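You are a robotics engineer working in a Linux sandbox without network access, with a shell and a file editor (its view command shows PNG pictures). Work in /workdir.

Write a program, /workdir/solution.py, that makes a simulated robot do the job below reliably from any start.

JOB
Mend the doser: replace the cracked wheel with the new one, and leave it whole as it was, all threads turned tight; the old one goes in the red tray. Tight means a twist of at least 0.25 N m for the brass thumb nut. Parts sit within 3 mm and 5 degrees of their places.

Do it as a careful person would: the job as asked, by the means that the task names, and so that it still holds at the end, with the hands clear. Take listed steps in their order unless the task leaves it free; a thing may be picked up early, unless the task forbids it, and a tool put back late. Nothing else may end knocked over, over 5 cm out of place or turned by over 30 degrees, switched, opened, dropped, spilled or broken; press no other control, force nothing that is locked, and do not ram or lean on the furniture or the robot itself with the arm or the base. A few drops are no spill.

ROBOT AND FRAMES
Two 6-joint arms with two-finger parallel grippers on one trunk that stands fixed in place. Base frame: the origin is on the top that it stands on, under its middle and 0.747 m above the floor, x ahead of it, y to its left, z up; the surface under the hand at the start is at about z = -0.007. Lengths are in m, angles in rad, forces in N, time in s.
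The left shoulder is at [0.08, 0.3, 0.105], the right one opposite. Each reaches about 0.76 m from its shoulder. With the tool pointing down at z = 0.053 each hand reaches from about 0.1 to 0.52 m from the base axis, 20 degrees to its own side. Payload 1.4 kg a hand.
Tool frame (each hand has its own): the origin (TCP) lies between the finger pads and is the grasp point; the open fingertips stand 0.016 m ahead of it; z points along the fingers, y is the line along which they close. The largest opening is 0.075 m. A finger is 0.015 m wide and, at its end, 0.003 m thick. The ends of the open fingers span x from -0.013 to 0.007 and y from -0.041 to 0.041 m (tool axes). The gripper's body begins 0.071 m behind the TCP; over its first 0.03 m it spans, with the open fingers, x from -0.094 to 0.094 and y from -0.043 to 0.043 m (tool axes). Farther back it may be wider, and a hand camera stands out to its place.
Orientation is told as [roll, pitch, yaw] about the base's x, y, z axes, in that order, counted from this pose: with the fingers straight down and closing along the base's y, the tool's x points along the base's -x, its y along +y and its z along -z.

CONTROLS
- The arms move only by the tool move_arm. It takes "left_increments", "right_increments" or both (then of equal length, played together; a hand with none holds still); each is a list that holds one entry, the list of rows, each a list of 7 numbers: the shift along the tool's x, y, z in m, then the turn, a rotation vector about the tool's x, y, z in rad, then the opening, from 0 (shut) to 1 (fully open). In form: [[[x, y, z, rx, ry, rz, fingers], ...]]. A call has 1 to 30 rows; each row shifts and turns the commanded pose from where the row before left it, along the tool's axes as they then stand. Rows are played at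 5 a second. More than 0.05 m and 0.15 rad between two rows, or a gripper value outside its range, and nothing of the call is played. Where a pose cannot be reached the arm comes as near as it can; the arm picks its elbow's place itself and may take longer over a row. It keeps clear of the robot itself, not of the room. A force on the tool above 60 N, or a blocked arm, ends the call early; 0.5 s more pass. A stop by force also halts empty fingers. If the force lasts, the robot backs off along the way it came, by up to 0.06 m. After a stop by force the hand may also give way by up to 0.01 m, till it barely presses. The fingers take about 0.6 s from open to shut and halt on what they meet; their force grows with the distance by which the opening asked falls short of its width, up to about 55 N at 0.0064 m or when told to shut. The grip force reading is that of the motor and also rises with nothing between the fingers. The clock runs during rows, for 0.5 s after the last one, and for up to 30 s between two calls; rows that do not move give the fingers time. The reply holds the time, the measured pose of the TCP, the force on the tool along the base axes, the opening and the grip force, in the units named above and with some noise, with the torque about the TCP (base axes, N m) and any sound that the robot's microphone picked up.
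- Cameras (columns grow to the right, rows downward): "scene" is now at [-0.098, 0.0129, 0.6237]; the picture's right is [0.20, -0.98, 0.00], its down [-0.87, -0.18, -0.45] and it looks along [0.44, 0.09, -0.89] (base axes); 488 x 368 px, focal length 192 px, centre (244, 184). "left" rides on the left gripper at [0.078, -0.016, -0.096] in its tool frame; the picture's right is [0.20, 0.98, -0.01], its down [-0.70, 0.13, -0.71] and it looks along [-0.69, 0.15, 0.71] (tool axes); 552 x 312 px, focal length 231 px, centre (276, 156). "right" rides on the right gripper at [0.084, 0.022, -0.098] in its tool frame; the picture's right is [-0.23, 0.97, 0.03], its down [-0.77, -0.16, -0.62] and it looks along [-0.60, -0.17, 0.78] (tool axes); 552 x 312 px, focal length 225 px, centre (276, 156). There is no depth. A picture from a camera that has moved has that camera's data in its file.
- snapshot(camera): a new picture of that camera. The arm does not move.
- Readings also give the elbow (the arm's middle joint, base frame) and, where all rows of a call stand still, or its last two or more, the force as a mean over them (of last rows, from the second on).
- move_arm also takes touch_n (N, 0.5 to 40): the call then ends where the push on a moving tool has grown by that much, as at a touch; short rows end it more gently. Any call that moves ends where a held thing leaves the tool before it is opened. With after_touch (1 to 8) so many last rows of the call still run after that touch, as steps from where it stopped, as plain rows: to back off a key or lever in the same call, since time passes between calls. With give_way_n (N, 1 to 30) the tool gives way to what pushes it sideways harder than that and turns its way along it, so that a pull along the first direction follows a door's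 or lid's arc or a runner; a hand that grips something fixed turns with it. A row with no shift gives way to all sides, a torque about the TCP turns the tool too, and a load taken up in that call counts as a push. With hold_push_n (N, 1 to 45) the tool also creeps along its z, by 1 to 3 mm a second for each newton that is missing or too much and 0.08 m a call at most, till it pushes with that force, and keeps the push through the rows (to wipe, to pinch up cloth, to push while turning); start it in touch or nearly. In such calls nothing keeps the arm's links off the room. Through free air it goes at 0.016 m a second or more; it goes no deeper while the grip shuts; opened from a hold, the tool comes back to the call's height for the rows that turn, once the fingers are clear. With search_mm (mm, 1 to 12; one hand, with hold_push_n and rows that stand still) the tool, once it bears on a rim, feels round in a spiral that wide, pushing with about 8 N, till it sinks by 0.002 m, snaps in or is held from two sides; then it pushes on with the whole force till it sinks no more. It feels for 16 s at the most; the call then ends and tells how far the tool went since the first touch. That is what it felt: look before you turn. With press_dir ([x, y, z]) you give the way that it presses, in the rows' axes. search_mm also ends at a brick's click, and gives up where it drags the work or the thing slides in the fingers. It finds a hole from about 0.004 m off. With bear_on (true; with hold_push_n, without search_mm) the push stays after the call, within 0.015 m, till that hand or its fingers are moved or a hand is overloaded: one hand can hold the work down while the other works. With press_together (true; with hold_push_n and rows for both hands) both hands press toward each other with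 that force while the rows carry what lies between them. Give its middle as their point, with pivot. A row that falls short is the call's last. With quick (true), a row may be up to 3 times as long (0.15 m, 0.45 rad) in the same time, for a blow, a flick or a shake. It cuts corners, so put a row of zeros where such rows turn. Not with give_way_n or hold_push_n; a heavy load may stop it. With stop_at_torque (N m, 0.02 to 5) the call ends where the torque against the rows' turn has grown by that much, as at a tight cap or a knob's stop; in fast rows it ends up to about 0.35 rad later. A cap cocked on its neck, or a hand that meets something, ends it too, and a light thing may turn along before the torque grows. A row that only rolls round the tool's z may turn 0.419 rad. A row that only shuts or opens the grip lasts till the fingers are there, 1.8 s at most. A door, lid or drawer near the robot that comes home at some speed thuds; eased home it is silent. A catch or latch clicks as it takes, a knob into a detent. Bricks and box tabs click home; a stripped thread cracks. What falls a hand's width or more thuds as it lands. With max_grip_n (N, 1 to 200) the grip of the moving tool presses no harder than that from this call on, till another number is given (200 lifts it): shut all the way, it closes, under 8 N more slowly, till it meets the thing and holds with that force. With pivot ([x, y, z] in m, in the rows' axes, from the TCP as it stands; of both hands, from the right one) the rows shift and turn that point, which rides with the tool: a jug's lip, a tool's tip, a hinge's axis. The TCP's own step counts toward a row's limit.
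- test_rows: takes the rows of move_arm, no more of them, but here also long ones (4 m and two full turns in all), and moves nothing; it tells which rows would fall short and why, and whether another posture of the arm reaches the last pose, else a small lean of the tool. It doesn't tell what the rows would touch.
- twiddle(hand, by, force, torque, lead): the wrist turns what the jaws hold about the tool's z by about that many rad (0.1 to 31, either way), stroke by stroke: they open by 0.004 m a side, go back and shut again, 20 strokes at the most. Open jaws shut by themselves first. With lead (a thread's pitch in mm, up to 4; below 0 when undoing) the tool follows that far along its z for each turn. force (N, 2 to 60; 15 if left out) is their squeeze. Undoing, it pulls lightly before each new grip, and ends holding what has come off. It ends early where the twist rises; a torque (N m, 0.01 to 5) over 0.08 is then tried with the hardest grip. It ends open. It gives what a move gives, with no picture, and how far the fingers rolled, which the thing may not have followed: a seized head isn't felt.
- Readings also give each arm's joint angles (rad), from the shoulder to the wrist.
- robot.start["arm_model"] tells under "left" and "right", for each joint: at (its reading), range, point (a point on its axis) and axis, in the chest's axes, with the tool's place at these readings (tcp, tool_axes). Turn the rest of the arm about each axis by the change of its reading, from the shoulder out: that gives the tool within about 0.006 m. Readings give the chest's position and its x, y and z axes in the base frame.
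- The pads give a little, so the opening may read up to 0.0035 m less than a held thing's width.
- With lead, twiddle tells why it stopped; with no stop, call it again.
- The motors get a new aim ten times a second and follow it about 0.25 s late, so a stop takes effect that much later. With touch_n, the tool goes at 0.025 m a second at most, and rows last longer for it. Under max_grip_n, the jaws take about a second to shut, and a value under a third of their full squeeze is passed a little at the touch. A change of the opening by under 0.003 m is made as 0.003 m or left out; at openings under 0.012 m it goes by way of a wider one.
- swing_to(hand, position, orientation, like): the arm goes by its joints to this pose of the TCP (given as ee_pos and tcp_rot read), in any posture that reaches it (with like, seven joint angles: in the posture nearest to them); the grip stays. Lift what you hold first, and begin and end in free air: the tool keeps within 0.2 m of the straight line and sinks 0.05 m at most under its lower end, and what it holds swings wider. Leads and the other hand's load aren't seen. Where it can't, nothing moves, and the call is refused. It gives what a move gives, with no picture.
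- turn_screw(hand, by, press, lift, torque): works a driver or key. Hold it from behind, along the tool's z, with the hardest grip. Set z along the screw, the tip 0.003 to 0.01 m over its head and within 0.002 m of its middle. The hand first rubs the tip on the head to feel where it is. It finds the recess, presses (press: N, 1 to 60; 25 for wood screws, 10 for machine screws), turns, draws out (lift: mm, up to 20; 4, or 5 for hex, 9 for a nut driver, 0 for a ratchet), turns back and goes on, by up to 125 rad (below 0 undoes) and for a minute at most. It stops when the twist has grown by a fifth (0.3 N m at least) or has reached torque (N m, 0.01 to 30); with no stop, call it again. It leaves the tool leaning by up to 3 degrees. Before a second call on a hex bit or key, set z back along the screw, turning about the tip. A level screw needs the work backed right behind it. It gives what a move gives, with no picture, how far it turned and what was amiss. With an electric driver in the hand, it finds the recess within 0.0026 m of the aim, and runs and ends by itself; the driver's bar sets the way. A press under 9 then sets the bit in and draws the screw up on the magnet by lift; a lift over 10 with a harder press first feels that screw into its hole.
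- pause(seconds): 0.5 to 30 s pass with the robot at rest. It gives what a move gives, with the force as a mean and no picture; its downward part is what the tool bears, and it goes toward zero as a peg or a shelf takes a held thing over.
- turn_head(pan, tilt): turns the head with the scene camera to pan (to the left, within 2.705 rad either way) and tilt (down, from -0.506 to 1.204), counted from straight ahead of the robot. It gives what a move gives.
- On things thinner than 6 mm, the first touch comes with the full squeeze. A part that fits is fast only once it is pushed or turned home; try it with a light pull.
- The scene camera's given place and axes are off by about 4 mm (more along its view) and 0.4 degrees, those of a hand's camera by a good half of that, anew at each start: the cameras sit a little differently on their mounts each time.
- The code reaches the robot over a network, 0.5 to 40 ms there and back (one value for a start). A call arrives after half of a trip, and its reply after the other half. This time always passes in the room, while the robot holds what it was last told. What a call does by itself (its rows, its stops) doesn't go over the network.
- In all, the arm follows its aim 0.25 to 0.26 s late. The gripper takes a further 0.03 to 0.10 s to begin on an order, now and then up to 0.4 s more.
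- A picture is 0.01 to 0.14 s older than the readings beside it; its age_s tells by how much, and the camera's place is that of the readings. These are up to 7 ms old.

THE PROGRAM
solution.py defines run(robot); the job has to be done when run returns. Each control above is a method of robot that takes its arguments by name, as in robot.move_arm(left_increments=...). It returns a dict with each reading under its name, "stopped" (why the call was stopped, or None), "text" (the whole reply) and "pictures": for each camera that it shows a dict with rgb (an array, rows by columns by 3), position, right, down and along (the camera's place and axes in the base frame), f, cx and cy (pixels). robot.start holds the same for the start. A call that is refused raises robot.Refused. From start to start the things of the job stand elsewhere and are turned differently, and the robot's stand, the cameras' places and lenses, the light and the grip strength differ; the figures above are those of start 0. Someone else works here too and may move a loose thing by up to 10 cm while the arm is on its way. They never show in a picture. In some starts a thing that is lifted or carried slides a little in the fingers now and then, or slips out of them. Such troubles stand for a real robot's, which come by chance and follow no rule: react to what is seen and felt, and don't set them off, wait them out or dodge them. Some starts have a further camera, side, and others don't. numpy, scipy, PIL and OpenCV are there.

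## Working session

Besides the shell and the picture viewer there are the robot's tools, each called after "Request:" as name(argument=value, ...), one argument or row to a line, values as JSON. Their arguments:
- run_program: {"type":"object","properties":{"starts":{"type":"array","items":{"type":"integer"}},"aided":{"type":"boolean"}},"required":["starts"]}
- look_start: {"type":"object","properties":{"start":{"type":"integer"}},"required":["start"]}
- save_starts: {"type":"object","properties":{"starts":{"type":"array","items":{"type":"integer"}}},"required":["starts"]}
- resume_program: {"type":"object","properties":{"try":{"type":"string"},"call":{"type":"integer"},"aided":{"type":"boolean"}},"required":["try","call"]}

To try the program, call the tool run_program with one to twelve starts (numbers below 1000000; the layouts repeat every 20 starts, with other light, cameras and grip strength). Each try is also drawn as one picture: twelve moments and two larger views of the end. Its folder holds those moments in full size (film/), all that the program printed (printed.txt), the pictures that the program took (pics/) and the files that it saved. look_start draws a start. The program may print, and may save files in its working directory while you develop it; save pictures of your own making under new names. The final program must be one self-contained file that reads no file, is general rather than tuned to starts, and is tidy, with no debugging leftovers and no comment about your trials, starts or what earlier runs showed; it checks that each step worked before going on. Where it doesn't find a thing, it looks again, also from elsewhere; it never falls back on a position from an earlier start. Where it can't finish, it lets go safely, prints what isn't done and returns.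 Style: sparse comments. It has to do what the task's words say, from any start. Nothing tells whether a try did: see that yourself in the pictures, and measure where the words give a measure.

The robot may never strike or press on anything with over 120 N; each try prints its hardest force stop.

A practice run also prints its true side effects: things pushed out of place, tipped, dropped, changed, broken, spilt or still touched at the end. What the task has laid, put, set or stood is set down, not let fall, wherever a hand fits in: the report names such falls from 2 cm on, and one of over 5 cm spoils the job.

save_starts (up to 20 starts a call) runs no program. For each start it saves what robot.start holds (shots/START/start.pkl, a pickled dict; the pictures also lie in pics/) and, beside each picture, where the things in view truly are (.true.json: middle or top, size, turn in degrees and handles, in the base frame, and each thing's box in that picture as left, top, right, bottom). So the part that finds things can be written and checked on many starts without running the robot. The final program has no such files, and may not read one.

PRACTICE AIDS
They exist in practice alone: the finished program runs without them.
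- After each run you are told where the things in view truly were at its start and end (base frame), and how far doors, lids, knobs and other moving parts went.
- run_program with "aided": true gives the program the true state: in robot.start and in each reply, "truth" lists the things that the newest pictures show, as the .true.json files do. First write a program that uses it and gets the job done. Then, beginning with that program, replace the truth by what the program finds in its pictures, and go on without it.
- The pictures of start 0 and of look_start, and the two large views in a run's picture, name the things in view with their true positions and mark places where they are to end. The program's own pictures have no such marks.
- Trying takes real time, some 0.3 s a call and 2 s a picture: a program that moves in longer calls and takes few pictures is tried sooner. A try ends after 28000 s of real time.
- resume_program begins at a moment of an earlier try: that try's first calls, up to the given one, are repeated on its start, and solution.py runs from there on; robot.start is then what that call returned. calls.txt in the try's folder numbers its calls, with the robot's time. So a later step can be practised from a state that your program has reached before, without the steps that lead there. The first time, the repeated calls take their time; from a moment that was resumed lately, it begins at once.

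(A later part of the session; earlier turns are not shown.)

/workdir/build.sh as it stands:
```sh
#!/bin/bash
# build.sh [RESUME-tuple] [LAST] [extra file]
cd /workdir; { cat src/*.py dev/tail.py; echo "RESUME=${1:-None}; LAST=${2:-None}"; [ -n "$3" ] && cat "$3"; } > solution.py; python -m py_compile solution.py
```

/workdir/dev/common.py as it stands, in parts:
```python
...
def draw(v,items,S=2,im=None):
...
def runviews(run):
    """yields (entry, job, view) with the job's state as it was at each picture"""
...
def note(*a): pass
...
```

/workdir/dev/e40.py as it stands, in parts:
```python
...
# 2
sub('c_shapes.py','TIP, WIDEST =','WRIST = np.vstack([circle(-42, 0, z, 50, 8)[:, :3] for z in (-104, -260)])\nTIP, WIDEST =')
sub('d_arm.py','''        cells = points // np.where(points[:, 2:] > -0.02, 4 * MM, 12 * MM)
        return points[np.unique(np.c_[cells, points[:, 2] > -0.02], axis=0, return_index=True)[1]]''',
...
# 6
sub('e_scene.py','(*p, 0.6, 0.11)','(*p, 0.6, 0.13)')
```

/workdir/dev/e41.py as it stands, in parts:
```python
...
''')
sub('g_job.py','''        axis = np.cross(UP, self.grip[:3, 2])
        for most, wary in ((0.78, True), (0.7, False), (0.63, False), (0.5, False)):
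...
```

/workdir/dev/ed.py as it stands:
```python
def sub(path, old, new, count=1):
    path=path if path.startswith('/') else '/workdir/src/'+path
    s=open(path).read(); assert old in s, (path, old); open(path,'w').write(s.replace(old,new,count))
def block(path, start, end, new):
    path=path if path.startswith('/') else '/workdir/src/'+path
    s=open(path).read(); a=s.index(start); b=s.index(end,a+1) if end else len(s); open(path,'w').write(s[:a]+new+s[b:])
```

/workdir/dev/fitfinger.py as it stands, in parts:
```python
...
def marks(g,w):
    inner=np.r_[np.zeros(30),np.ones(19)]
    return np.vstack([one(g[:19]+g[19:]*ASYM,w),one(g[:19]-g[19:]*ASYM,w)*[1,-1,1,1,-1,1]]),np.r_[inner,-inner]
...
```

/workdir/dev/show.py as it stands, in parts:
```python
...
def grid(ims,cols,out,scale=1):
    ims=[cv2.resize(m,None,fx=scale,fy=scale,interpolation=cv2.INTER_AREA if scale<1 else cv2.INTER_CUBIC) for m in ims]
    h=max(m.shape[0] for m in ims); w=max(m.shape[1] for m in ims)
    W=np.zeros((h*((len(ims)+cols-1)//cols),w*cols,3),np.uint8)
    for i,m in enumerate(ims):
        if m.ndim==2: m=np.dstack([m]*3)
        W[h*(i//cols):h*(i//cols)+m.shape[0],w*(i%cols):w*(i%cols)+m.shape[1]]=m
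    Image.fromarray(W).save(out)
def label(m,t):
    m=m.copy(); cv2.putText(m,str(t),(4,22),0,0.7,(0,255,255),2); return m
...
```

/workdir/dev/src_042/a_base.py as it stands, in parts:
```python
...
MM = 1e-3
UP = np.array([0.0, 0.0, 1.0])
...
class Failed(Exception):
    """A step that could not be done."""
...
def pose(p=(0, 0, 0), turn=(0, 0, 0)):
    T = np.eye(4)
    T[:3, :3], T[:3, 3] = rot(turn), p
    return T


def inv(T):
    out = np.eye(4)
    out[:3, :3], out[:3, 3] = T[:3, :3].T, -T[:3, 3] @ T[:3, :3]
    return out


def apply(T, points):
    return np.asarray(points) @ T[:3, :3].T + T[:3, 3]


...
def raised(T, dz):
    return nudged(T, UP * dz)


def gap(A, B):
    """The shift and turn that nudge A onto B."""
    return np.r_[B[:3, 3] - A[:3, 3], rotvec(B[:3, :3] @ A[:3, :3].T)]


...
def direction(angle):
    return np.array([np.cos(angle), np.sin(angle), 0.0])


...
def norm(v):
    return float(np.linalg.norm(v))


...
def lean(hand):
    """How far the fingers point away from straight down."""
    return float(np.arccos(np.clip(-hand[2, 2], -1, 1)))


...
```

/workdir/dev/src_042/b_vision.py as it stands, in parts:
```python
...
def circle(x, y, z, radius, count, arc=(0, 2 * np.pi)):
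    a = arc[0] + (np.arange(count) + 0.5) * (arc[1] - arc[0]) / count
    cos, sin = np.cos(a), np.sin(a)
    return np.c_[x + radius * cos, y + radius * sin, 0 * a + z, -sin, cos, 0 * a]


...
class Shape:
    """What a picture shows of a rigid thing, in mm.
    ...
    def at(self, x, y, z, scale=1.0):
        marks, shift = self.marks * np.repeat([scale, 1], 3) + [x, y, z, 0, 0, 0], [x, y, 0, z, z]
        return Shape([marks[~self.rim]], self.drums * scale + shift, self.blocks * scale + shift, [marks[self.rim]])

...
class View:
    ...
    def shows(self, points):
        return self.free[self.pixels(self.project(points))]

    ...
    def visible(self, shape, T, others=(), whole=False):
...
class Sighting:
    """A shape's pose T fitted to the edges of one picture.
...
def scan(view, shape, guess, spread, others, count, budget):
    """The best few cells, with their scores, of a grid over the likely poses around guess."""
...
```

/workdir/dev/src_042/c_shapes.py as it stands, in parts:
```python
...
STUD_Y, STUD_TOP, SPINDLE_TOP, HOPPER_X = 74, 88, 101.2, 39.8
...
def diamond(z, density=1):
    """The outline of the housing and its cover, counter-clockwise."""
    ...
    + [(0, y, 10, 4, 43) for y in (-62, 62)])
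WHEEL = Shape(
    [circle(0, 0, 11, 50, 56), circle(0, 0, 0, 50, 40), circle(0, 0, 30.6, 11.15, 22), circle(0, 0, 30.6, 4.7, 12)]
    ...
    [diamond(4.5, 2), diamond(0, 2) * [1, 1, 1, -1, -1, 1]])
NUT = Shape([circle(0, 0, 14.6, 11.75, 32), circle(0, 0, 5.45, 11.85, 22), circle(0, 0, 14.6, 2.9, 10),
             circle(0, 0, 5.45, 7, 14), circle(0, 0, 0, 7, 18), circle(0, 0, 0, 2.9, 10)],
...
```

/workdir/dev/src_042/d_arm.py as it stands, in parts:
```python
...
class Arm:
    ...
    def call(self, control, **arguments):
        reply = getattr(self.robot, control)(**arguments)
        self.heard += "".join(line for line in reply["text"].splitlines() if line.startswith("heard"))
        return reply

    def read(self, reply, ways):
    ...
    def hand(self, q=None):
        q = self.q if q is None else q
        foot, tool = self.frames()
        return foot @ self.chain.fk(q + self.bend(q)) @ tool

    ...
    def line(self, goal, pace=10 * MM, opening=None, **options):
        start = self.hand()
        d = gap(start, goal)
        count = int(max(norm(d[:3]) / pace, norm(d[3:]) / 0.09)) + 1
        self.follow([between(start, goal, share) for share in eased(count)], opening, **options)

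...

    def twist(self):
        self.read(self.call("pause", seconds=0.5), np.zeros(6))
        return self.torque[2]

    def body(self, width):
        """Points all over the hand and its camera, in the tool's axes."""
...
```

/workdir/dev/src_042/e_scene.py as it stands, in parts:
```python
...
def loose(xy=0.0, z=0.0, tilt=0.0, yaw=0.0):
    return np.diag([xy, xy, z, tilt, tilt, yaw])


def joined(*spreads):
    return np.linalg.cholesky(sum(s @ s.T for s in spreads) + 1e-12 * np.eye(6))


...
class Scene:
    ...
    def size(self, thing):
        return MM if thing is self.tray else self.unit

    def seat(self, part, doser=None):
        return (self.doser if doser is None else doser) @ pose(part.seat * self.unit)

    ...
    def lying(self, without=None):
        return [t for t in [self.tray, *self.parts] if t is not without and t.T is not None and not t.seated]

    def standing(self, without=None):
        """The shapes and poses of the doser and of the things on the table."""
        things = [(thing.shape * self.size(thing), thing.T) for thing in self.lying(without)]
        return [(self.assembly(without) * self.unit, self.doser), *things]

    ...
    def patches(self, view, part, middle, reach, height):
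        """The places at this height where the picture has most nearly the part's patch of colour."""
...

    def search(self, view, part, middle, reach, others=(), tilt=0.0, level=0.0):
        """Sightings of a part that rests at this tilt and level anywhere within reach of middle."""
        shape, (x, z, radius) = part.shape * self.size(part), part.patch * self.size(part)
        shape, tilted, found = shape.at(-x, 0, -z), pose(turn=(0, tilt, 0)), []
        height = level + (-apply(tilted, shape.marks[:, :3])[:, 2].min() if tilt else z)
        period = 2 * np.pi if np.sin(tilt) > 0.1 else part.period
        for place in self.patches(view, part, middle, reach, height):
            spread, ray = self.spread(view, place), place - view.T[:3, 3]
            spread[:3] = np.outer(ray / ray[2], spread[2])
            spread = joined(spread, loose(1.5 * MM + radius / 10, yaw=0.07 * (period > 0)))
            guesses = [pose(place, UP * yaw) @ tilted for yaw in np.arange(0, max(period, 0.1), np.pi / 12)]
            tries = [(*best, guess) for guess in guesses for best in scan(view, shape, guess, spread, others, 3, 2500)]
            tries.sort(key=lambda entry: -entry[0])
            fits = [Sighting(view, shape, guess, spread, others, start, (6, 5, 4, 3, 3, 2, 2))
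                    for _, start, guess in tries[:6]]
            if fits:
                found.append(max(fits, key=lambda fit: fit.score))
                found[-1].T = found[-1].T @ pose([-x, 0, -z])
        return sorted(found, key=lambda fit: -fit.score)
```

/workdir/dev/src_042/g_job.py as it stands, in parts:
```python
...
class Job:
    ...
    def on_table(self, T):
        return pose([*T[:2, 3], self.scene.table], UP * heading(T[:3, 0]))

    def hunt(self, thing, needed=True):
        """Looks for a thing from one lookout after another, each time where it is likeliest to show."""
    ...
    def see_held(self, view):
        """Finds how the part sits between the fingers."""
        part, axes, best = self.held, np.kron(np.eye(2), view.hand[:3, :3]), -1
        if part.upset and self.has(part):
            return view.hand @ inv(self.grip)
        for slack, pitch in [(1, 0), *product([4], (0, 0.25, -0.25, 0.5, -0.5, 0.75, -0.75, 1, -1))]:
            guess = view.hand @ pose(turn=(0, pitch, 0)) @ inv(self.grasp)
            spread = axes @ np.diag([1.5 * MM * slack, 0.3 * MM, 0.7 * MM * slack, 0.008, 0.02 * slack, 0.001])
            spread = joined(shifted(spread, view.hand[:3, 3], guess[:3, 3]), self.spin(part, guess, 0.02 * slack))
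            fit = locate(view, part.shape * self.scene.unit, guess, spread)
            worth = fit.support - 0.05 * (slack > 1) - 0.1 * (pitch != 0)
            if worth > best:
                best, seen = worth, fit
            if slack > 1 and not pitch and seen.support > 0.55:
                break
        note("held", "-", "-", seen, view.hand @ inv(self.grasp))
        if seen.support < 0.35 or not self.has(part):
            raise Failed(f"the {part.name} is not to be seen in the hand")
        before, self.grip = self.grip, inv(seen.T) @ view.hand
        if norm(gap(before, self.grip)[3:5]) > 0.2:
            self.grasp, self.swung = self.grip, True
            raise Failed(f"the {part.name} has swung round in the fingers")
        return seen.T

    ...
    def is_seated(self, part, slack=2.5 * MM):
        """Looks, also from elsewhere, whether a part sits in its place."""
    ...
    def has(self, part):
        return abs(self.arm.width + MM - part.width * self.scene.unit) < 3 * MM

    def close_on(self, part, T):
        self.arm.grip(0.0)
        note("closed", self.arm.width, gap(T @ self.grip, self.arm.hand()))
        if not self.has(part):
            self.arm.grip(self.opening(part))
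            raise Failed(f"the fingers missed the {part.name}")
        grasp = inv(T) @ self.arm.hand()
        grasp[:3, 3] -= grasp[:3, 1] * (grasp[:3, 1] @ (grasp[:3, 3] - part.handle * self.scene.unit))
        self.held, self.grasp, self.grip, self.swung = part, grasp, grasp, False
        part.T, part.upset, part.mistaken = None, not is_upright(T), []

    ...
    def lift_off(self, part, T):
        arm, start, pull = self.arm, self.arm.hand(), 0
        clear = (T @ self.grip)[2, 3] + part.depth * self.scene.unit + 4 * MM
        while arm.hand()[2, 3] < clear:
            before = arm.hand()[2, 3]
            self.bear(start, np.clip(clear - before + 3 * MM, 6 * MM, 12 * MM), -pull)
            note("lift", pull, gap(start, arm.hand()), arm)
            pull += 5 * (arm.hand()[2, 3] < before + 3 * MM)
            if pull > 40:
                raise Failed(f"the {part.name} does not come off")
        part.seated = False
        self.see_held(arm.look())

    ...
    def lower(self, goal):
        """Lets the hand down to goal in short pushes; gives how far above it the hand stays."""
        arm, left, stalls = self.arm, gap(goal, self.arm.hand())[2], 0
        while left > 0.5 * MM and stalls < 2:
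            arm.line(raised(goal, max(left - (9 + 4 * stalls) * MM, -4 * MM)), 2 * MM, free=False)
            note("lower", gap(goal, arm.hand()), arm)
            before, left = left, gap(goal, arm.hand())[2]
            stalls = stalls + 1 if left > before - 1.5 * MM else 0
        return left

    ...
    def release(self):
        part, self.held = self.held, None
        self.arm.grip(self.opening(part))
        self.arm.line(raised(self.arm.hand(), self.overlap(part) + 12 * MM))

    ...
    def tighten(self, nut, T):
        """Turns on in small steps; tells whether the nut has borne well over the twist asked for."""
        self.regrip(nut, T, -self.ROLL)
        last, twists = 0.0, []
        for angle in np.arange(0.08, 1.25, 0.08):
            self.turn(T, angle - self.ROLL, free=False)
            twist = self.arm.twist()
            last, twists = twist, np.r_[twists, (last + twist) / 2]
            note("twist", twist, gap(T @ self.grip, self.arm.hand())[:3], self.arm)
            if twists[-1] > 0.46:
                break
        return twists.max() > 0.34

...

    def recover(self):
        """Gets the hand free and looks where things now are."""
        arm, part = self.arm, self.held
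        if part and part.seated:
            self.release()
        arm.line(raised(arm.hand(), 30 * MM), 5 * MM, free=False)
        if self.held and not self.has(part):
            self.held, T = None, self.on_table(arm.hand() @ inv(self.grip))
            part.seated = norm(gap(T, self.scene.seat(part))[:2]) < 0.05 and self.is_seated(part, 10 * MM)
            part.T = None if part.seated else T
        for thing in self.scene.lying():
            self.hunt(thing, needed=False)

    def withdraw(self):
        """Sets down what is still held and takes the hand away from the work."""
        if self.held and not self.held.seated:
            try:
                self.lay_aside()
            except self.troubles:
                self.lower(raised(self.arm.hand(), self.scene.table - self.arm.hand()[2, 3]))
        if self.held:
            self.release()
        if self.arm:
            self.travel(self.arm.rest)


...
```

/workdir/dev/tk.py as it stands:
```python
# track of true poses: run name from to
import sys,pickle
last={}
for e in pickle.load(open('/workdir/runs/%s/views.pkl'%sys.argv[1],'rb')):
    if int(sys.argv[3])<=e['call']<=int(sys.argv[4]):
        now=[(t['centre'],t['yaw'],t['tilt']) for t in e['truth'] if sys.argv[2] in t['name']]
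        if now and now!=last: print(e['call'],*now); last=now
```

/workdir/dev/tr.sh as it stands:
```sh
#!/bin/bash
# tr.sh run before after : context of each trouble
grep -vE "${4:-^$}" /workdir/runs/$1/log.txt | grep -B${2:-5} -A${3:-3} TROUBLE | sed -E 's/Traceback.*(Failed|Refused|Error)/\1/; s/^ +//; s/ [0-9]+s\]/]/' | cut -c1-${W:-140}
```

```bash
cd /workdir/dev && python - <<'EOF'
from ed import *
sub('d_arm.py','''    def twist(self):
        self.read(self.call("pause", seconds=0.5), np.zeros(6))
        return self.torque[2]
''','''    def wait(self):
        self.read(self.call("pause", seconds=0.5), np.zeros(6))
''')
sub('g_job.py','''            twist = self.arm.twist()
            last, twists = twist, np.r_[twists, (last + twist) / 2]
''','''            self.arm.wait()
            twist = self.arm.torque[2]
            last, twists = twist, np.r_[twists, (last + twist) / 2]
''')
sub('g_job.py','''    def close_on(self, part, T):
''','''    def check_hold(self):
        if self.held and not self.has(self.held):
            raise Failed(f"the {self.held.name} has slipped out of the fingers")

    def close_on(self, part, T):
''')
sub('g_job.py','''            note("lift", pull''','''            self.check_hold()
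            note("lift", pull''')
sub('g_job.py','''            note("lower", gap''','''            self.check_hold()
            note("lower", gap''')
sub('g_job.py','''        if part.upset and self.has(part):
            return view''','''        self.check_hold()
        if part.upset:
            return view''')
sub('g_job.py','if seen.support < 0.35 or not self.has(part):','if seen.support < 0.35:')
block('g_job.py','    def recover(self):','    def withdraw','''    def recover(self):
        """Gets the hand free and looks where things now are."""
        arm, part = self.arm, self.held
        arm.wait()
        lost = part and not part.seated and not self.has(part)
        if lost:
            part.T = self.on_table(arm.hand() @ inv(self.grip))
        if lost or (part and part.seated):
            self.release()
        arm.line(raised(arm.hand(), 30 * MM), 5 * MM, free=False)
        if lost and norm(gap(part.T, self.scene.seat(part))[:2]) < 0.05 and self.is_seated(part, 10 * MM):
            part.T, part.seated = None, True
        for thing in self.scene.lying():
            self.hunt(thing, needed=False)

''')
EOF
sed -n '/def attempt/,/^def run/p' ../src/g_job.py
```

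```text
    def attempt(self, step, part):
        for tries in range(7):
            try:
                if tries:
                    self.recover()
                return step(part)
            except self.troubles as trouble:
                note("TROUBLE", traceback.format_exc())
                print(f"Trouble: {trouble}.")
                self.arm.bad_postures.append(self.arm.q)
                part.upset, part.mistaken = not part.period, []
        raise Failed(f"seven tries with the {part.name} came to nothing")

    def recover(self):
        """Gets the hand free and looks where things now are."""
        arm, part = self.arm, self.held
        arm.wait()
        lost = part and not part.seated and not self.has(part)
        if lost:
            part.T = self.on_table(arm.hand() @ inv(self.grip))
        if lost or (part and part.seated):
            self.release()
        arm.line(raised(arm.hand(), 30 * MM), 5 * MM, free=False)
        if lost and norm(gap(part.T, self.scene.seat(part))[:2]) < 0.05 and self.is_seated(part, 10 * MM):
            part.T, part.seated = None, True
        for thing in self.scene.lying():
            self.hunt(thing, needed=False)

    def withdraw(self):
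        """Sets down what is still held and takes the hand away from the work."""
        if self.held and not self.held.seated:
            try:
                self.lay_aside()
            except self.troubles:
                self.lower(raised(self.arm.hand(), self.scene.table - self.arm.hand()[2, 3]))
        if self.held:
            self.release()
        if self.arm:
            self.travel(self.arm.rest)


def run(robot):
```

```bash
cd /workdir && ./build.sh && cp -r src dev/src_043
```

```text
(no output)
```

Request:
run_program(
  starts=[320,321,322,323,324,325,326,327,328,329,330,331],
  aided=true,
)

```text
start 320: the program ran to its end; ended at 714 s after 509 calls; force stops 0; side effects: none; picture: runs/043_start320/film.png
truly, at the start (base frame, m): doser cover middle [0.304, 0.076, 0.088], turned -134.0 degrees; red tray top [0.477, 0.322, -0.003], turned -132.0 degrees; red tray middle [0.477, 0.322, 0.006], turned -132.0 degrees; leaflet middle [0.599, -0.124, 0.13], turned -137.0 degrees
truly, at the end (base frame, m): new wheel middle [0.303, 0.076, 0.065], turned 46.0 degrees; doser cover middle [0.304, 0.076, 0.088], turned -134.0 degrees; brass thumb nut middle [0.357, 0.131, 0.074], turned 137.0 degrees; brass thumb nut middle [0.25, 0.021, 0.074], turned -13.0 degrees; black doser knob middle [0.304, 0.076, 0.094], turned -134.0 degrees; red tray middle [0.477, 0.322, 0.006], turned -132.0 degrees; leaflet middle [0.599, -0.124, 0.13], turned -137.0 degrees
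The doser is mended.
calls 509 pics 57 clock 714.3 real 854

start 321: the program ran to its end; ended at 833 s after 605 calls; force stops 0; side effects: none; picture: runs/043_start321/film.png
truly, at the start (base frame, m): new wheel middle [0.37, -0.314, 0.01], turned 57.0 degrees; leaflet middle [0.609, 0.066, 0.134], turned -69.0 degrees
truly, at the end (base frame, m): new wheel middle [0.313, -0.056, 0.064], turned 97.0 degrees; doser cover middle [0.314, -0.056, 0.086], turned -83.0 degrees; brass thumb nut middle [0.304, 0.018, 0.072], turned -76.0 degrees; black doser knob middle [0.313, -0.056, 0.092], turned -82.0 degrees; cracked wheel middle [0.257, 0.208, 0.014], turned -63.0 degrees; red tray top [0.255, 0.205, -0.002], turned -92.0 degrees; red tray middle [0.255, 0.205, 0.007], turned -92.0 degrees
The doser is mended.
calls 605 pics 59 clock 833.0 real 1003

start 322: the program ran to its end; ended at 817 s after 594 calls; force stops 0; side effects: none; picture: runs/043_start322/film.png
truly, at the start (base frame, m): new wheel middle [0.177, 0.238, 0.012], turned -133.0 degrees; doser cover middle [0.348, 0.234, 0.091], turned -129.0 degrees; brass thumb nut middle [0.396, 0.293, 0.076], turned -129.0 degrees; brass thumb nut middle [0.299, 0.175, 0.076], turned -129.0 degrees; black doser knob middle [0.347, 0.234, 0.097], turned -129.0 degrees; cracked wheel middle [0.347, 0.234, 0.068], turned -129.0 degrees; red tray top [0.482, 0.469, 0.0], turned -133.0 degrees; red tray middle [0.482, 0.469, 0.008], turned -133.0 degrees; leaflet middle [0.651, 0.121, 0.135], turned -146.0 degrees
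truly, at the end (base frame, m): new wheel middle [0.348, 0.234, 0.068], turned 110.0 degrees; doser cover middle [0.349, 0.234, 0.091], turned -129.0 degrees; brass thumb nut middle [0.396, 0.293, 0.076], turned -160.0 degrees; brass thumb nut middle [0.299, 0.175, 0.076], turned -131.0 degrees; black doser knob middle [0.347, 0.234, 0.097], turned -130.0 degrees; cracked wheel middle [0.481, 0.47, 0.016], turned 18.0 degrees; red tray top [0.482, 0.469, 0.0], turned -133.0 degrees; red tray middle [0.482, 0.469, 0.008], turned -133.0 degrees
The doser is mended.
calls 594 pics 62 clock 817.0 real 992

start 323: the program ran to its end; ended at 1183 s after 659 calls; force stops 0; side effects: none; picture: runs/043_start323/film.png
truly, at the start (base frame, m): doser cover middle [0.199, 0.229, 0.087], turned -97.0 degrees; red tray top [0.232, 0.502, -0.005], turned -96.0 degrees; leaflet middle [0.481, 0.301, 0.131], turned -111.0 degrees; red tray middle [0.232, 0.502, 0.003], turned -96.0 degrees
truly, at the end (base frame, m): new wheel middle [0.208, 0.091, 0.021], turned -165.0 degrees; doser cover middle [0.029, 0.531, 0.018], turned -10.0 degrees; black doser knob middle [0.293, 0.021, 0.003], turned 46.0 degrees; cracked wheel middle [0.231, 0.498, 0.012], turned -46.0 degrees; red tray top [0.232, 0.502, -0.005], turned -96.0 degrees; red tray middle [0.232, 0.502, 0.003], turned -96.0 degrees; leaflet middle [0.481, 0.301, 0.131], turned -111.0 degrees; sealed noodle cup middle [0.471, -0.622, 0.301], turned -95.0 degrees; sealed noodle cup middle [0.451, -0.788, 0.301], turned -95.0 degrees
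Trouble: the left arm was stopped: stopped in row 8 (left hand): the held thing left the tool; the commanded pose is now the measured one.
Trouble: the new wheel cannot be reached.
Trouble: the new wheel cannot be reached.
Trouble: the new wheel cannot be reached.
Trouble: the new wheel cannot be reached.
Trouble: the new wheel cannot be reached.
Trouble: the new wheel cannot be reached.
Stopped: seven tries with the new wheel came to nothing.
Not done: put on the new wheel; put on the cover; screw tight the left thumb nut; screw tight the right thumb nut; put on the knob.
calls 659 pics 211 clock 1182.8 real 1247

start 324: the program ran to its end; ended at 796 s after 592 calls; force stops 0; side effects: none; picture: runs/043_start324/film.png
truly, at the start (base frame, m): doser cover middle [0.299, 0.166, 0.092], turned -132.0 degrees; brass thumb nut middle [0.348, 0.221, 0.078], turned -132.0 degrees; red tray top [0.478, 0.385, 0.004], turned -121.0 degrees; red tray middle [0.478, 0.385, 0.012], turned -121.0 degrees; leaflet middle [0.603, -0.018, 0.13], turned -124.0 degrees
truly, at the end (base frame, m): new wheel middle [0.298, 0.166, 0.07], turned -72.0 degrees; doser cover middle [0.299, 0.165, 0.092], turned -132.0 degrees; brass thumb nut middle [0.348, 0.221, 0.078], turned 113.0 degrees; brass thumb nut middle [0.249, 0.111, 0.078], turned 126.0 degrees; black doser knob middle [0.299, 0.166, 0.098], turned -131.0 degrees; cracked wheel middle [0.475, 0.383, 0.02], turned -30.0 degrees; red tray top [0.478, 0.385, 0.004], turned -121.0 degrees; red tray middle [0.478, 0.385, 0.012], turned -121.0 degrees
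The doser is mended.
calls 592 pics 61 clock 795.6 real 975

start 325: the program ran to its end; ended at 738 s after 530 calls; force stops 0; side effects: none; picture: runs/043_start325/film.png
truly, at the start (base frame, m): new wheel middle [0.353, -0.131, 0.014], turned 57.0 degrees; doser cover middle [0.31, -0.322, 0.091], turned 142.0 degrees; brass thumb nut middle [0.37, -0.369, 0.077], turned 142.0 degrees; black doser knob middle [0.31, -0.322, 0.097], turned 142.0 degrees; cracked wheel middle [0.31, -0.322, 0.069], turned 142.0 degrees; red tray top [0.569, -0.465, 0.002], turned 137.0 degrees; red tray middle [0.569, -0.465, 0.01], turned 137.0 degrees; leaflet middle [0.209, -0.623, 0.127], turned 137.0 degrees
truly, at the end (base frame, m): new wheel middle [0.311, -0.321, 0.069], turned 141.0 degrees; doser cover middle [0.31, -0.322, 0.091], turned 142.0 degrees; brass thumb nut middle [0.37, -0.369, 0.077], turned 102.0 degrees; brass thumb nut middle [0.251, -0.275, 0.077], turned 139.0 degrees; black doser knob middle [0.31, -0.322, 0.097], turned 140.0 degrees; cracked wheel middle [0.572, -0.465, 0.018], turned -93.0 degrees; red tray top [0.569, -0.465, 0.002], turned 137.0 degrees; leaflet middle [0.209, -0.623, 0.127], turned 137.0 degrees; red tray middle [0.569, -0.465, 0.01], turned 137.0 degrees
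The doser is mended.
calls 530 pics 59 clock 737.8 real 931

start 326: the program ran to its end; ended at 699 s after 502 calls; force stops 0; side effects: none; picture: runs/043_start326/film.png
truly, at the start (base frame, m): new wheel middle [0.106, -0.11, 0.01], turned -8.0 degrees; doser cover middle [0.378, 0.149, 0.091], turned -136.0 degrees; brass thumb nut middle [0.434, 0.205, 0.076], turned -136.0 degrees; black doser knob middle [0.378, 0.15, 0.097], turned -136.0 degrees; cracked wheel middle [0.378, 0.15, 0.067], turned -136.0 degrees; red tray top [0.545, 0.34, -0.002], turned -130.0 degrees; red tray middle [0.545, 0.34, 0.006], turned -130.0 degrees; leaflet middle [0.528, -0.153, 0.127], turned -129.0 degrees
truly, at the end (base frame, m): new wheel middle [0.378, 0.15, 0.067], turned 104.0 degrees; doser cover middle [0.379, 0.149, 0.091], turned -135.0 degrees; brass thumb nut middle [0.434, 0.205, 0.076], turned -35.0 degrees; brass thumb nut middle [0.322, 0.095, 0.076], turned -175.0 degrees; black doser knob middle [0.378, 0.15, 0.097], turned -136.0 degrees; cracked wheel middle [0.547, 0.34, 0.014], turned -80.0 degrees; red tray top [0.545, 0.34, -0.002], turned -130.0 degrees; leaflet middle [0.528, -0.153, 0.127], turned -129.0 degrees; red tray middle [0.545, 0.34, 0.006], turned -130.0 degrees; sealed noodle cup middle [0.057, -0.683, 0.304], turned -133.0 degrees
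The doser is mended.
calls 502 pics 57 clock 699.4 real 808

start 327: the program ran to its end; ended at 936 s after 616 calls; force stops 0; side effects: none; picture: runs/043_start327/film.png
truly, at the start (base frame, m): doser cover middle [0.308, 0.166, 0.09], turned -137.0 degrees; brass thumb nut middle [0.364, 0.219, 0.075], turned -137.0 degrees; cracked wheel middle [0.307, 0.166, 0.066], turned -137.0 degrees; red tray top [0.474, 0.396, -0.002], turned -147.0 degrees; red tray middle [0.474, 0.396, 0.006], turned -147.0 degrees; leaflet middle [0.597, 0.036, 0.118], turned -134.0 degrees
truly, at the end (base frame, m): new wheel middle [0.307, 0.166, 0.066], turned -137.0 degrees; doser cover middle [0.308, 0.166, 0.09], turned -137.0 degrees; brass thumb nut middle [0.364, 0.219, 0.075], turned -79.0 degrees; brass thumb nut middle [0.25, 0.113, 0.075], turned 26.0 degrees; black doser knob middle [0.307, 0.166, 0.096], turned -137.0 degrees; cracked wheel middle [0.475, 0.397, 0.014], turned -37.0 degrees; red tray top [0.474, 0.396, -0.002], turned -147.0 degrees; red tray middle [0.474, 0.396, 0.006], turned -147.0 degrees
Trouble: the left arm was stopped: stopped in row 5 (left hand): the held thing left the tool; the commanded pose is now the measured one.
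The doser is mended.
calls 616 pics 78 clock 936.4 real 1085

start 328: the program ran to its end; ended at 750 s after 543 calls; force stops 0; side effects: none; picture: runs/043_start328/film.png
truly, at the start (base frame, m): new wheel middle [0.154, -0.039, 0.009], turned -30.0 degrees; doser cover middle [0.368, 0.219, 0.085], turned -139.0 degrees; brass thumb nut middle [0.424, 0.268, 0.071], turned -139.0 degrees; brass thumb nut middle [0.311, 0.171, 0.071], turned -139.0 degrees; black doser knob middle [0.368, 0.22, 0.091], turned -139.0 degrees; cracked wheel middle [0.368, 0.22, 0.063], turned -139.0 degrees; red tray middle [0.543, 0.44, 0.006], turned -140.0 degrees; leaflet middle [0.637, -0.025, 0.126], turned -141.0 degrees
truly, at the end (base frame, m): new wheel middle [0.367, 0.22, 0.063], turned -19.0 degrees; doser cover middle [0.369, 0.219, 0.085], turned -139.0 degrees; brass thumb nut middle [0.424, 0.268, 0.071], turned 159.0 degrees; brass thumb nut middle [0.311, 0.171, 0.071], turned 167.0 degrees; black doser knob middle [0.368, 0.22, 0.091], turned -139.0 degrees; cracked wheel middle [0.54, 0.439, 0.013], turned 53.0 degrees; red tray top [0.543, 0.44, -0.003], turned -140.0 degrees; red tray middle [0.543, 0.44, 0.006], turned -140.0 degrees
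The doser is mended.
calls 543 pics 62 clock 749.8 real 910

start 329: the program ran to its end; ended at 683 s after 498 calls; force stops 0; side effects: none; picture: runs/043_start329/film.png
truly, at the start (base frame, m): new wheel middle [0.359, -0.249, 0.01], turned -87.0 degrees; red tray top [0.277, 0.207, -0.003], turned -75.0 degrees; red tray middle [0.277, 0.207, 0.006], turned -75.0 degrees; leaflet middle [0.609, -0.011, 0.123], turned -84.0 degrees
truly, at the end (base frame, m): new wheel middle [0.312, -0.07, 0.066], turned -86.0 degrees; doser cover middle [0.312, -0.07, 0.089], turned -86.0 degrees; brass thumb nut middle [0.306, 0.008, 0.075], turned 151.0 degrees; black doser knob middle [0.312, -0.069, 0.096], turned -86.0 degrees; cracked wheel middle [0.276, 0.21, 0.014], turned -66.0 degrees; red tray top [0.277, 0.207, -0.003], turned -75.0 degrees; red tray middle [0.277, 0.207, 0.006], turned -75.0 degrees
The doser is mended.
calls 498 pics 59 clock 682.6 real 821

start 330: the program ran to its end; ended at 849 s after 604 calls; force stops 0; side effects: none; picture: runs/043_start330/film.png
truly, at the start (base frame, m): new wheel middle [0.158, -0.207, 0.009], turned 93.0 degrees; doser cover middle [0.314, -0.095, 0.091], turned -88.0 degrees; brass thumb nut middle [0.311, -0.015, 0.076], turned -88.0 degrees; brass thumb nut middle [0.317, -0.175, 0.076], turned -88.0 degrees; black doser knob middle [0.314, -0.095, 0.097], turned -88.0 degrees; cracked wheel middle [0.314, -0.095, 0.067], turned -88.0 degrees; red tray top [0.268, 0.157, -0.004], turned -96.0 degrees; red tray middle [0.268, 0.157, 0.004], turned -96.0 degrees; leaflet middle [0.651, -0.033, 0.122], turned -84.0 degrees
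truly, at the end (base frame, m): new wheel middle [0.314, -0.095, 0.067], turned 92.0 degrees; doser cover middle [0.314, -0.095, 0.091], turned -88.0 degrees; brass thumb nut middle [0.311, -0.015, 0.076], turned -136.0 degrees; brass thumb nut middle [0.317, -0.175, 0.076], turned -79.0 degrees; black doser knob middle [0.314, -0.095, 0.097], turned -88.0 degrees; cracked wheel middle [0.268, 0.16, 0.013], turned -46.0 degrees; red tray top [0.268, 0.157, -0.004], turned -96.0 degrees; red tray middle [0.268, 0.157, 0.004], turned -96.0 degrees
The doser is mended.
calls 604 pics 63 clock 848.8 real 954

start 331: the program ran to its end; ended at 851 s after 581 calls; force stops 0; side effects: none; picture: runs/043_start331/film.png
truly, at the start (base frame, m): new wheel middle [0.3, -0.279, 0.01], turned 91.0 degrees; red tray top [0.264, 0.181, -0.003], turned -81.0 degrees; leaflet middle [0.598, -0.022, 0.132], turned -94.0 degrees
truly, at the end (base frame, m): new wheel middle [0.313, -0.068, 0.068], turned 94.0 degrees; doser cover middle [0.313, -0.069, 0.092], turned -85.0 degrees; black doser knob middle [0.313, -0.068, 0.099], turned -85.0 degrees; cracked wheel middle [0.267, 0.185, 0.014], turned -52.0 degrees; red tray top [0.264, 0.181, -0.003], turned -81.0 degrees; red tray middle [0.264, 0.181, 0.006], turned -81.0 degrees
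Trouble: the right arm was stopped: stopped in row 6 (right hand): the held thing left the tool; the commanded pose is now the measured one.
The doser is mended.
calls 581 pics 81 clock 850.9 real 1073
```

```bash
cd /workdir/dev && grep -n TROUBLE ../runs/043_start3{23,27,31}/log.txt | cut -c1-60; ./tr.sh 043_start323 4 22 | head -36 | cut -c1-120; python tk.py 043_start323 "new wheel" 0 999 | cut -c1-100; for s in 327 331; do ./tr.sh 043_start$s 3 0 | cut -c1-120; grep -E "examine|=== step" ../runs/043_start$s/log.txt | cut -c1-80; done
```

```text
../runs/043_start323/log.txt:205:  [291 430s] TROUBLE Traceb
../runs/043_start323/log.txt:238:  [358 558s] TROUBLE Traceb
../runs/043_start323/log.txt:268:  [418 680s] TROUBLE Traceb
../runs/043_start323/log.txt:298:  [478 804s] TROUBLE Traceb
../runs/043_start323/log.txt:328:  [538 928s] TROUBLE Traceb
../runs/043_start323/log.txt:358:  [598 1052s] TROUBLE Trace
../runs/043_start323/log.txt:388:  [658 1176s] TROUBLE Trace
../runs/043_start327/log.txt:142:  [228 336s] TROUBLE Traceb
../runs/043_start331/log.txt:239:  [304 427s] TROUBLE Traceb
[288] closed 21.8 [ 0.5 -0. 0.1 -0.4 -3.4 -0.4]
[290] held - - 0.94/148/0.6 [-0.1 0.2 0.1 -4.3 1.4 -0.8]
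[290] cost 1.8
[291] TEXT ['stopped in row 8 (left hand): the held thing left the tool; the commanded pose is now the measured one']
[291] TROUBLE Failed: the left arm was stopped: stopped in row 8 (left hand): the held thing left the tool; the commande
[296] off seat 0.88/122/1.3 0.30/124/1.5 [-0.1 -0.2 3.6 0.7 20.1 44.2] 0.0
[298] off seat 0.93/159/0.9 0.30/175/2.4 [-0.4 -0.8 3.5 14.7 -4.9 16.2] 0.0
[300] off seat 0.88/123/0.4 0.28/138/1.3 [ 0.2 0.4 4. 11.4 6.4 -7.7] 0.0
[302] spot red tray 0.87/85/2.0/t0
[304] spot cracked wheel 0.81/168/3.1/t0
[306] spot new wheel 
[308] spot new wheel 
[310] spot new wheel 
[312] spot new wheel 
[314] spot new wheel 
[316] spot new wheel 
[318] spot new wheel 
[320] spot new wheel 
[322] spot new wheel 
[324] spot new wheel 
[326] spot new wheel 
[328] spot new wheel 
[330] spot cover 0.87/251/2.4/t1
[332] spot left thumb nut 0.90/64/0.3/t0
[334] spot right thumb nut 
[336] spot right thumb nut 
[338] spot right thumb nut 
--
[352] spot right thumb nut 
[354] spot right thumb nut 
[356] spot right thumb nut 
[358] spot knob 0.82/82/0.8/t0
[358] TROUBLE Failed: the new wheel cannot be reached
[362] spot red tray 0.81/85/2.0/t0
[364] spot cracked wheel 0.80/165/3.1/t0
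[366] spot new wheel 
4 ([0.148, 0.011, 0.008], 130.0, 0)
290 ([0.148, 0.011, 0.02], 130.0, 0)
296 ([0.208, 0.091, 0.021], -165.0, 14)
[227] held - - 0.85/32/0.6 [ 0. 0.2 0.1 -6. 3.5 0.1]
[227] lay aside 0.8 0.0
[228] TEXT ['heard: thud', 'stopped in row 5 (left hand): the held thing left the tool; the commanded pose is now the me
[228] TROUBLE Failed: the left arm was stopped: stopped in row 5 (left hand): the held thing left the tool; the commande
  [31 41s] === step 0 take_off knob
  [48 68s] === step 1 take_off left thumb nut
  [142 209s] === step 2 take_off right thumb nut
  [247 377s] examine right thumb nut 134.67/0/0/t180 134.43/0/0/t180 134.17/0/0/
  [265 425s] === step 3 take_off cover
  [284 455s] === step 4 discard cracked wheel
  [313 494s] === step 5 put_on new wheel
  [337 522s] === step 6 put_on cover
  [358 547s] === step 7 screw_on left thumb nut
  [456 693s] === step 8 screw_on right thumb nut
  [462 704s] examine right thumb nut 84.76/0/0/t90 82.62/0/0/t90 80.89/0/0/t90 5
  [486 751s] examine right thumb nut 112.86/0/0/t0 111.74/0/0/t0 111.03/0/0/t0 4
  [585 900s] === step 9 put_on knob
[303] held - - 0.74/32/0.7 [ -0.2 -0.9 1.6 -26.1 6.7 0. ]
[303] cost 1.0
[304] TEXT ['stopped in row 6 (right hand): the held thing left the tool; the commanded pose is now the measured one']
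[304] TROUBLE Failed: the right arm was stopped: stopped in row 6 (right hand): the held thing left the tool; the comman
  [31 46s] === step 0 take_off knob
  [51 74s] === step 1 take_off left thumb nut
  [125 178s] === step 2 take_off right thumb nut
  [199 281s] === step 3 take_off cover
  [219 311s] === step 4 discard cracked wheel
  [250 358s] === step 5 put_on new wheel
  [270 384s] === step 6 put_on cover
  [296 416s] === step 7 screw_on left thumb nut
  [323 455s] examine left thumb nut 105.31/0/0/t180 105.28/0/0/t180 104.54/0/0/t
  [345 509s] examine left thumb nut 82.09/0/0/t90 80.83/0/0/t90 69.38/0/0/t90 50
  [366 566s] examine left thumb nut 114.17/0/0/t0 113.56/0/0/t0 113.28/0/0/t0 33
  [457 691s] === step 8 screw_on right thumb nut
  [551 815s] === step 9 put_on knob
```

View /workdir/runs/043_start323/film.png

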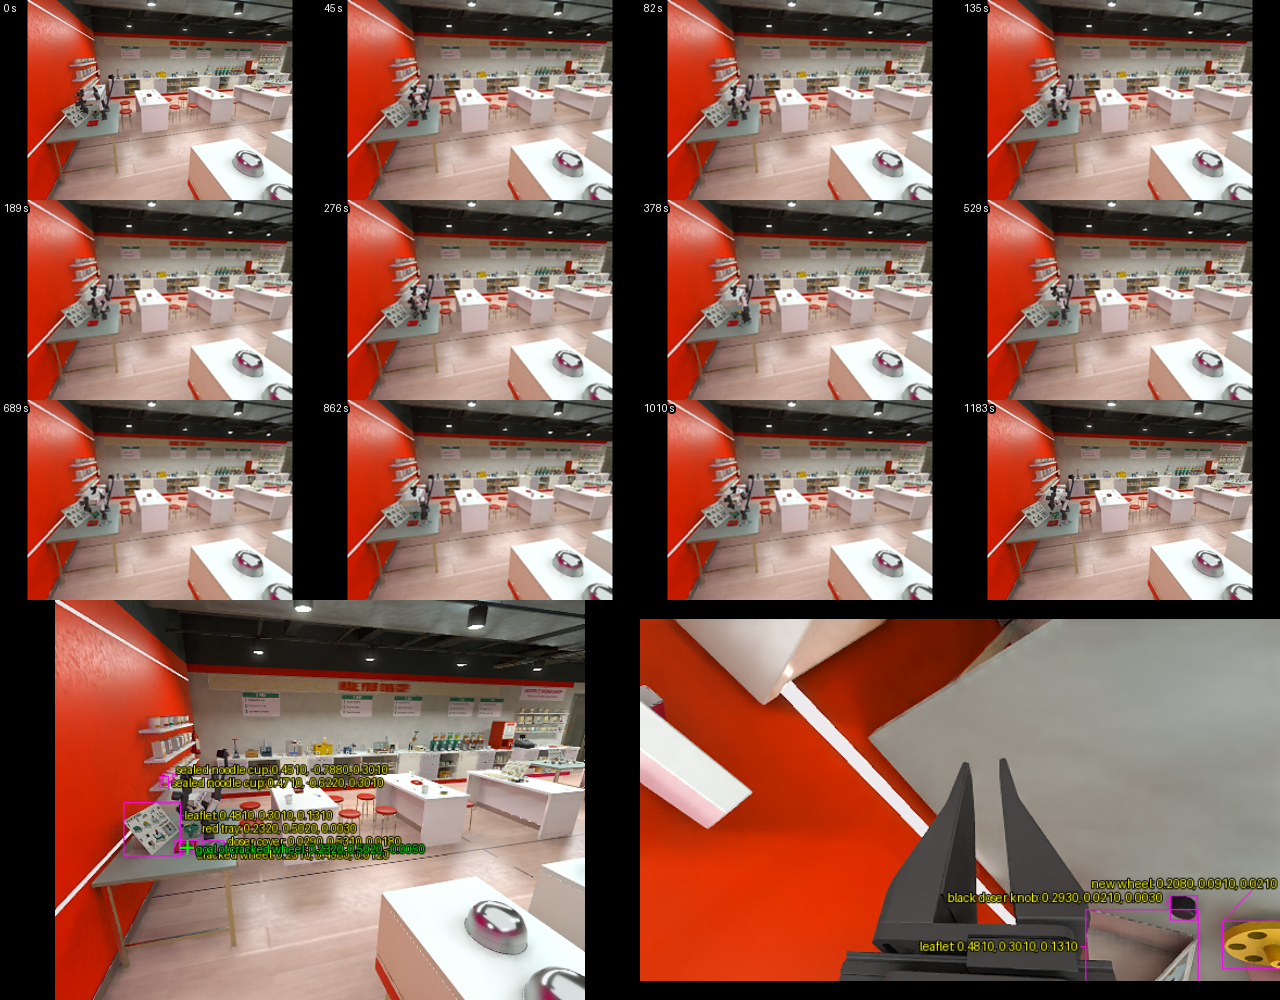

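```bash
cd /workdir/dev && cat > e42.py <<'EOF'
from ed import *
block('c_shapes.py','WHEEL = Shape(','NUT = Shape(','''DISC = Shape(
    [circle(0, 0, 11, 50, 56), circle(0, 0, 0, 50, 40), circle(0, 0, 30.6, 11.15, 22), circle(0, 0, 30.6, 4.7, 12)],
    [(0, 0, 11.15, 11, 30.6), (0, 0, 50, 0, 11)])
WHEEL = DISC + Shape([circle(*(37 * direction(k * np.pi / 3))[:2], 11, 9.5, 14) for k in range(6)])
HOPPER = Shape([circle(0, 0, 51.9, 18.4, 32), circle(0, 0, 47.85, 19.45, 16), circle(0, 0, 24.8, 18.8, 20)],
               [(0, 0, 18.8, 24.8, 47.85)], [(0, 0, 18.4, 47.85, 51.9)]).at(HOPPER_X, 0, 0)
COVER = Shape([circle(0, 0, 4.5, 11.8, 20)], rims=[diamond(4.5, 2), diamond(0, 2) * [1, 1, 1, -1, -1, 1]]) + HOPPER
''')
open('/workdir/src/b_vision.py','a').write('''

def best_fits(view, shape, guesses, spread, others):
    """The best sighting around any of these guesses, in a list that is empty if none of them shows."""
    tries = [(*best, guess) for guess in guesses for best in scan(view, shape, guess, spread, others, 3, 2500)]
    tries.sort(key=lambda entry: -entry[0])
    fits = [Sighting(view, shape, guess, spread, others, x, (6, 5, 4, 3, 3, 2, 2)) for _, x, guess in tries[:6]]
    return sorted(fits, key=lambda fit: -fit.score)[:1]
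''')
block('e_scene.py','    def search(self, view, part',None,'''    def search(self, view, part, middle, reach, others=(), tilt=0.0, level=0.0):
        """Sightings of a part that rests at this tilt and level anywhere within reach of middle."""
        shape, (x, z, radius) = part.shape * self.size(part), part.patch * self.size(part)
        shape, tilted, found = shape.at(-x, 0, -z), pose(turn=(0, tilt, 0)), []
        height = level + (-apply(tilted, shape.marks[:, :3])[:, 2].min() if tilt else z)
        period = 2 * np.pi if np.sin(tilt) > 0.1 else part.period
        for place in self.patches(view, part, middle, reach, height):
            spread, ray = self.spread(view, place), place - view.T[:3, 3]
            spread[:3] = np.outer(ray / ray[2], spread[2])
            spread = joined(spread, loose(1.5 * MM + radius / 10, yaw=0.07 * (period > 0)))
            guesses = [pose(place, UP * yaw) @ tilted for yaw in np.arange(0, max(period, 0.1), np.pi / 12)]
            found += best_fits(view, shape, guesses, spread, others)
        for fit in found:
            fit.T = fit.T @ pose([-x, 0, -z])
        return found

    def search_propped(self, view, part, middle, reach, others):
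        """Sightings of a wheel or cover at any height and slant: first of its round piece, then of the whole."""
        x, z, radius = part.patch * self.unit
        piece, shape = [(s * self.unit).at(-x, 0, -z) for s in (HOPPER if part is self.cover else DISC, part.shape)]
        slants = [tilt * direction(angle) for tilt in np.arange(0.01, 1.6, 0.25)
                  for angle in np.arange(0, 2 * np.pi, 0.25 / np.sin(tilt))]
        pieces, found = [], []
        for height in np.arange(0.02, 0.115 + z, 0.025):
            for place in self.patches(view, part, middle, reach, height):
                ray = np.r_[place - view.T[:3, 3], 0, 0, 0][:, None]
                spread = joined(ray / ray[2] * 7 * MM, loose(5 * MM, 0, 0.07, 0.07))
                pieces += best_fits(view, piece, [pose(place, slant) for slant in slants], spread, others)
        for fit in sorted(pieces, key=lambda fit: -fit.score)[:4]:
            ray = np.r_[fit.T[:3, 3] - view.T[:3, 3], 0, 0, 0][:, None]
            guesses = [fit.T @ pose(turn=UP * yaw) for yaw in np.arange(0, part.period, np.pi / 12)]
            found += best_fits(view, shape, guesses, joined(0.02 * ray, loose(MM, MM, 0.06, 0.06)), others)
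        for fit in found:
            fit.T = fit.T @ pose([-x, 0, -z])
        return found
''')
EOF
python e42.py; cat > t23.py <<'EOF'
# search_propped on saved views: run, part attr, truth name, from, to
from common import *
run,attr,name,a,b=sys.argv[1:6]; ims=[]
for e,job,v in runviews(run):
    tr=[t for t in e['truth'] if name in t['name']]
    if not (int(a)<=e['call']<=int(b) and tr): continue
    sc=job.scene; P=getattr(sc,attr); P.seated=False; t0=time.time(); c=np.array(tr[0]['centre'])
    F=sorted(sc.search_propped(v,P,c,0.15,sc.standing(P)),key=lambda f:-f.score)
    print(e['call'],tr[0]['tilt'],'d%.2f'%norm(c-v.T[:3,3]),'%.0fs'%(time.time()-t0),*['%.2f/%d t%.0f e%.0f'%(f.support,f.count,180-np.degrees(lean(f.T)),norm(apply(f.T,UP*P.height/2*sc.unit)-c)*1e3) for f in F[:3]],sep=' | ',flush=True)
    ims.append(label(draw(v,[(v.visible(P.shape*sc.unit,F[0].T)[0],(0,255,0))] if F else [],S=1),e['call']))
grid(ims[:9],3,'/tmp/a.png',1)
EOF
export OMP_NUM_THREADS=1 OPENBLAS_NUM_THREADS=1; python t23.py 043_start323 new "new wheel" 296 340
```

```text
296 | 14 | d0.30 | 1s | 0.84/70 t35 e24
298 | 14 | d0.24 | 0s
300 | 14 | d0.30 | 2s | 0.91/99 t15 e3 | 0.91/99 t15 e3 | 0.38/122 t13 e27
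306 | 14 | d0.27 | 6s | 0.89/208 t15 e3 | 0.89/208 t15 e3 | 0.30/196 t47 e123
308 | 14 | d0.36 | 4s | 0.89/210 t14 e4 | 0.88/210 t14 e4 | 0.37/186 t13 e66
310 | 14 | d0.23 | 5s | 0.86/139 t15 e4 | 0.86/139 t15 e4 | 0.39/89 t28 e78
312 | 14 | d0.30 | 4s | 0.90/209 t14 e4 | 0.90/209 t14 e4 | 0.31/207 t14 e51
316 | 14 | d0.36 | 0s
318 | 14 | d0.48 | 0s
320 | 14 | d0.24 | 4s | 0.88/187 t15 e4 | 0.88/187 t15 e4 | 0.29/189 t15 e48
324 | 14 | d0.32 | 0s
326 | 14 | d0.40 | 0s
328 | 14 | d0.46 | 0s
334 | 14 | d0.27 | 6s | 0.89/208 t15 e3 | 0.89/208 t15 e3 | 0.29/193 t46 e103
336 | 14 | d0.30 | 4s | 0.90/209 t14 e3 | 0.90/209 t14 e3 | 0.31/207 t14 e51
338 | 14 | d0.26 | 4s | 0.85/164 t14 e3 | 0.85/164 t14 e3 | 0.30/144 t42 e32
340 | 14 | d0.24 | 4s | 0.87/186 t15 e4 | 0.87/186 t15 e4 | 0.36/53 t91 e68
```

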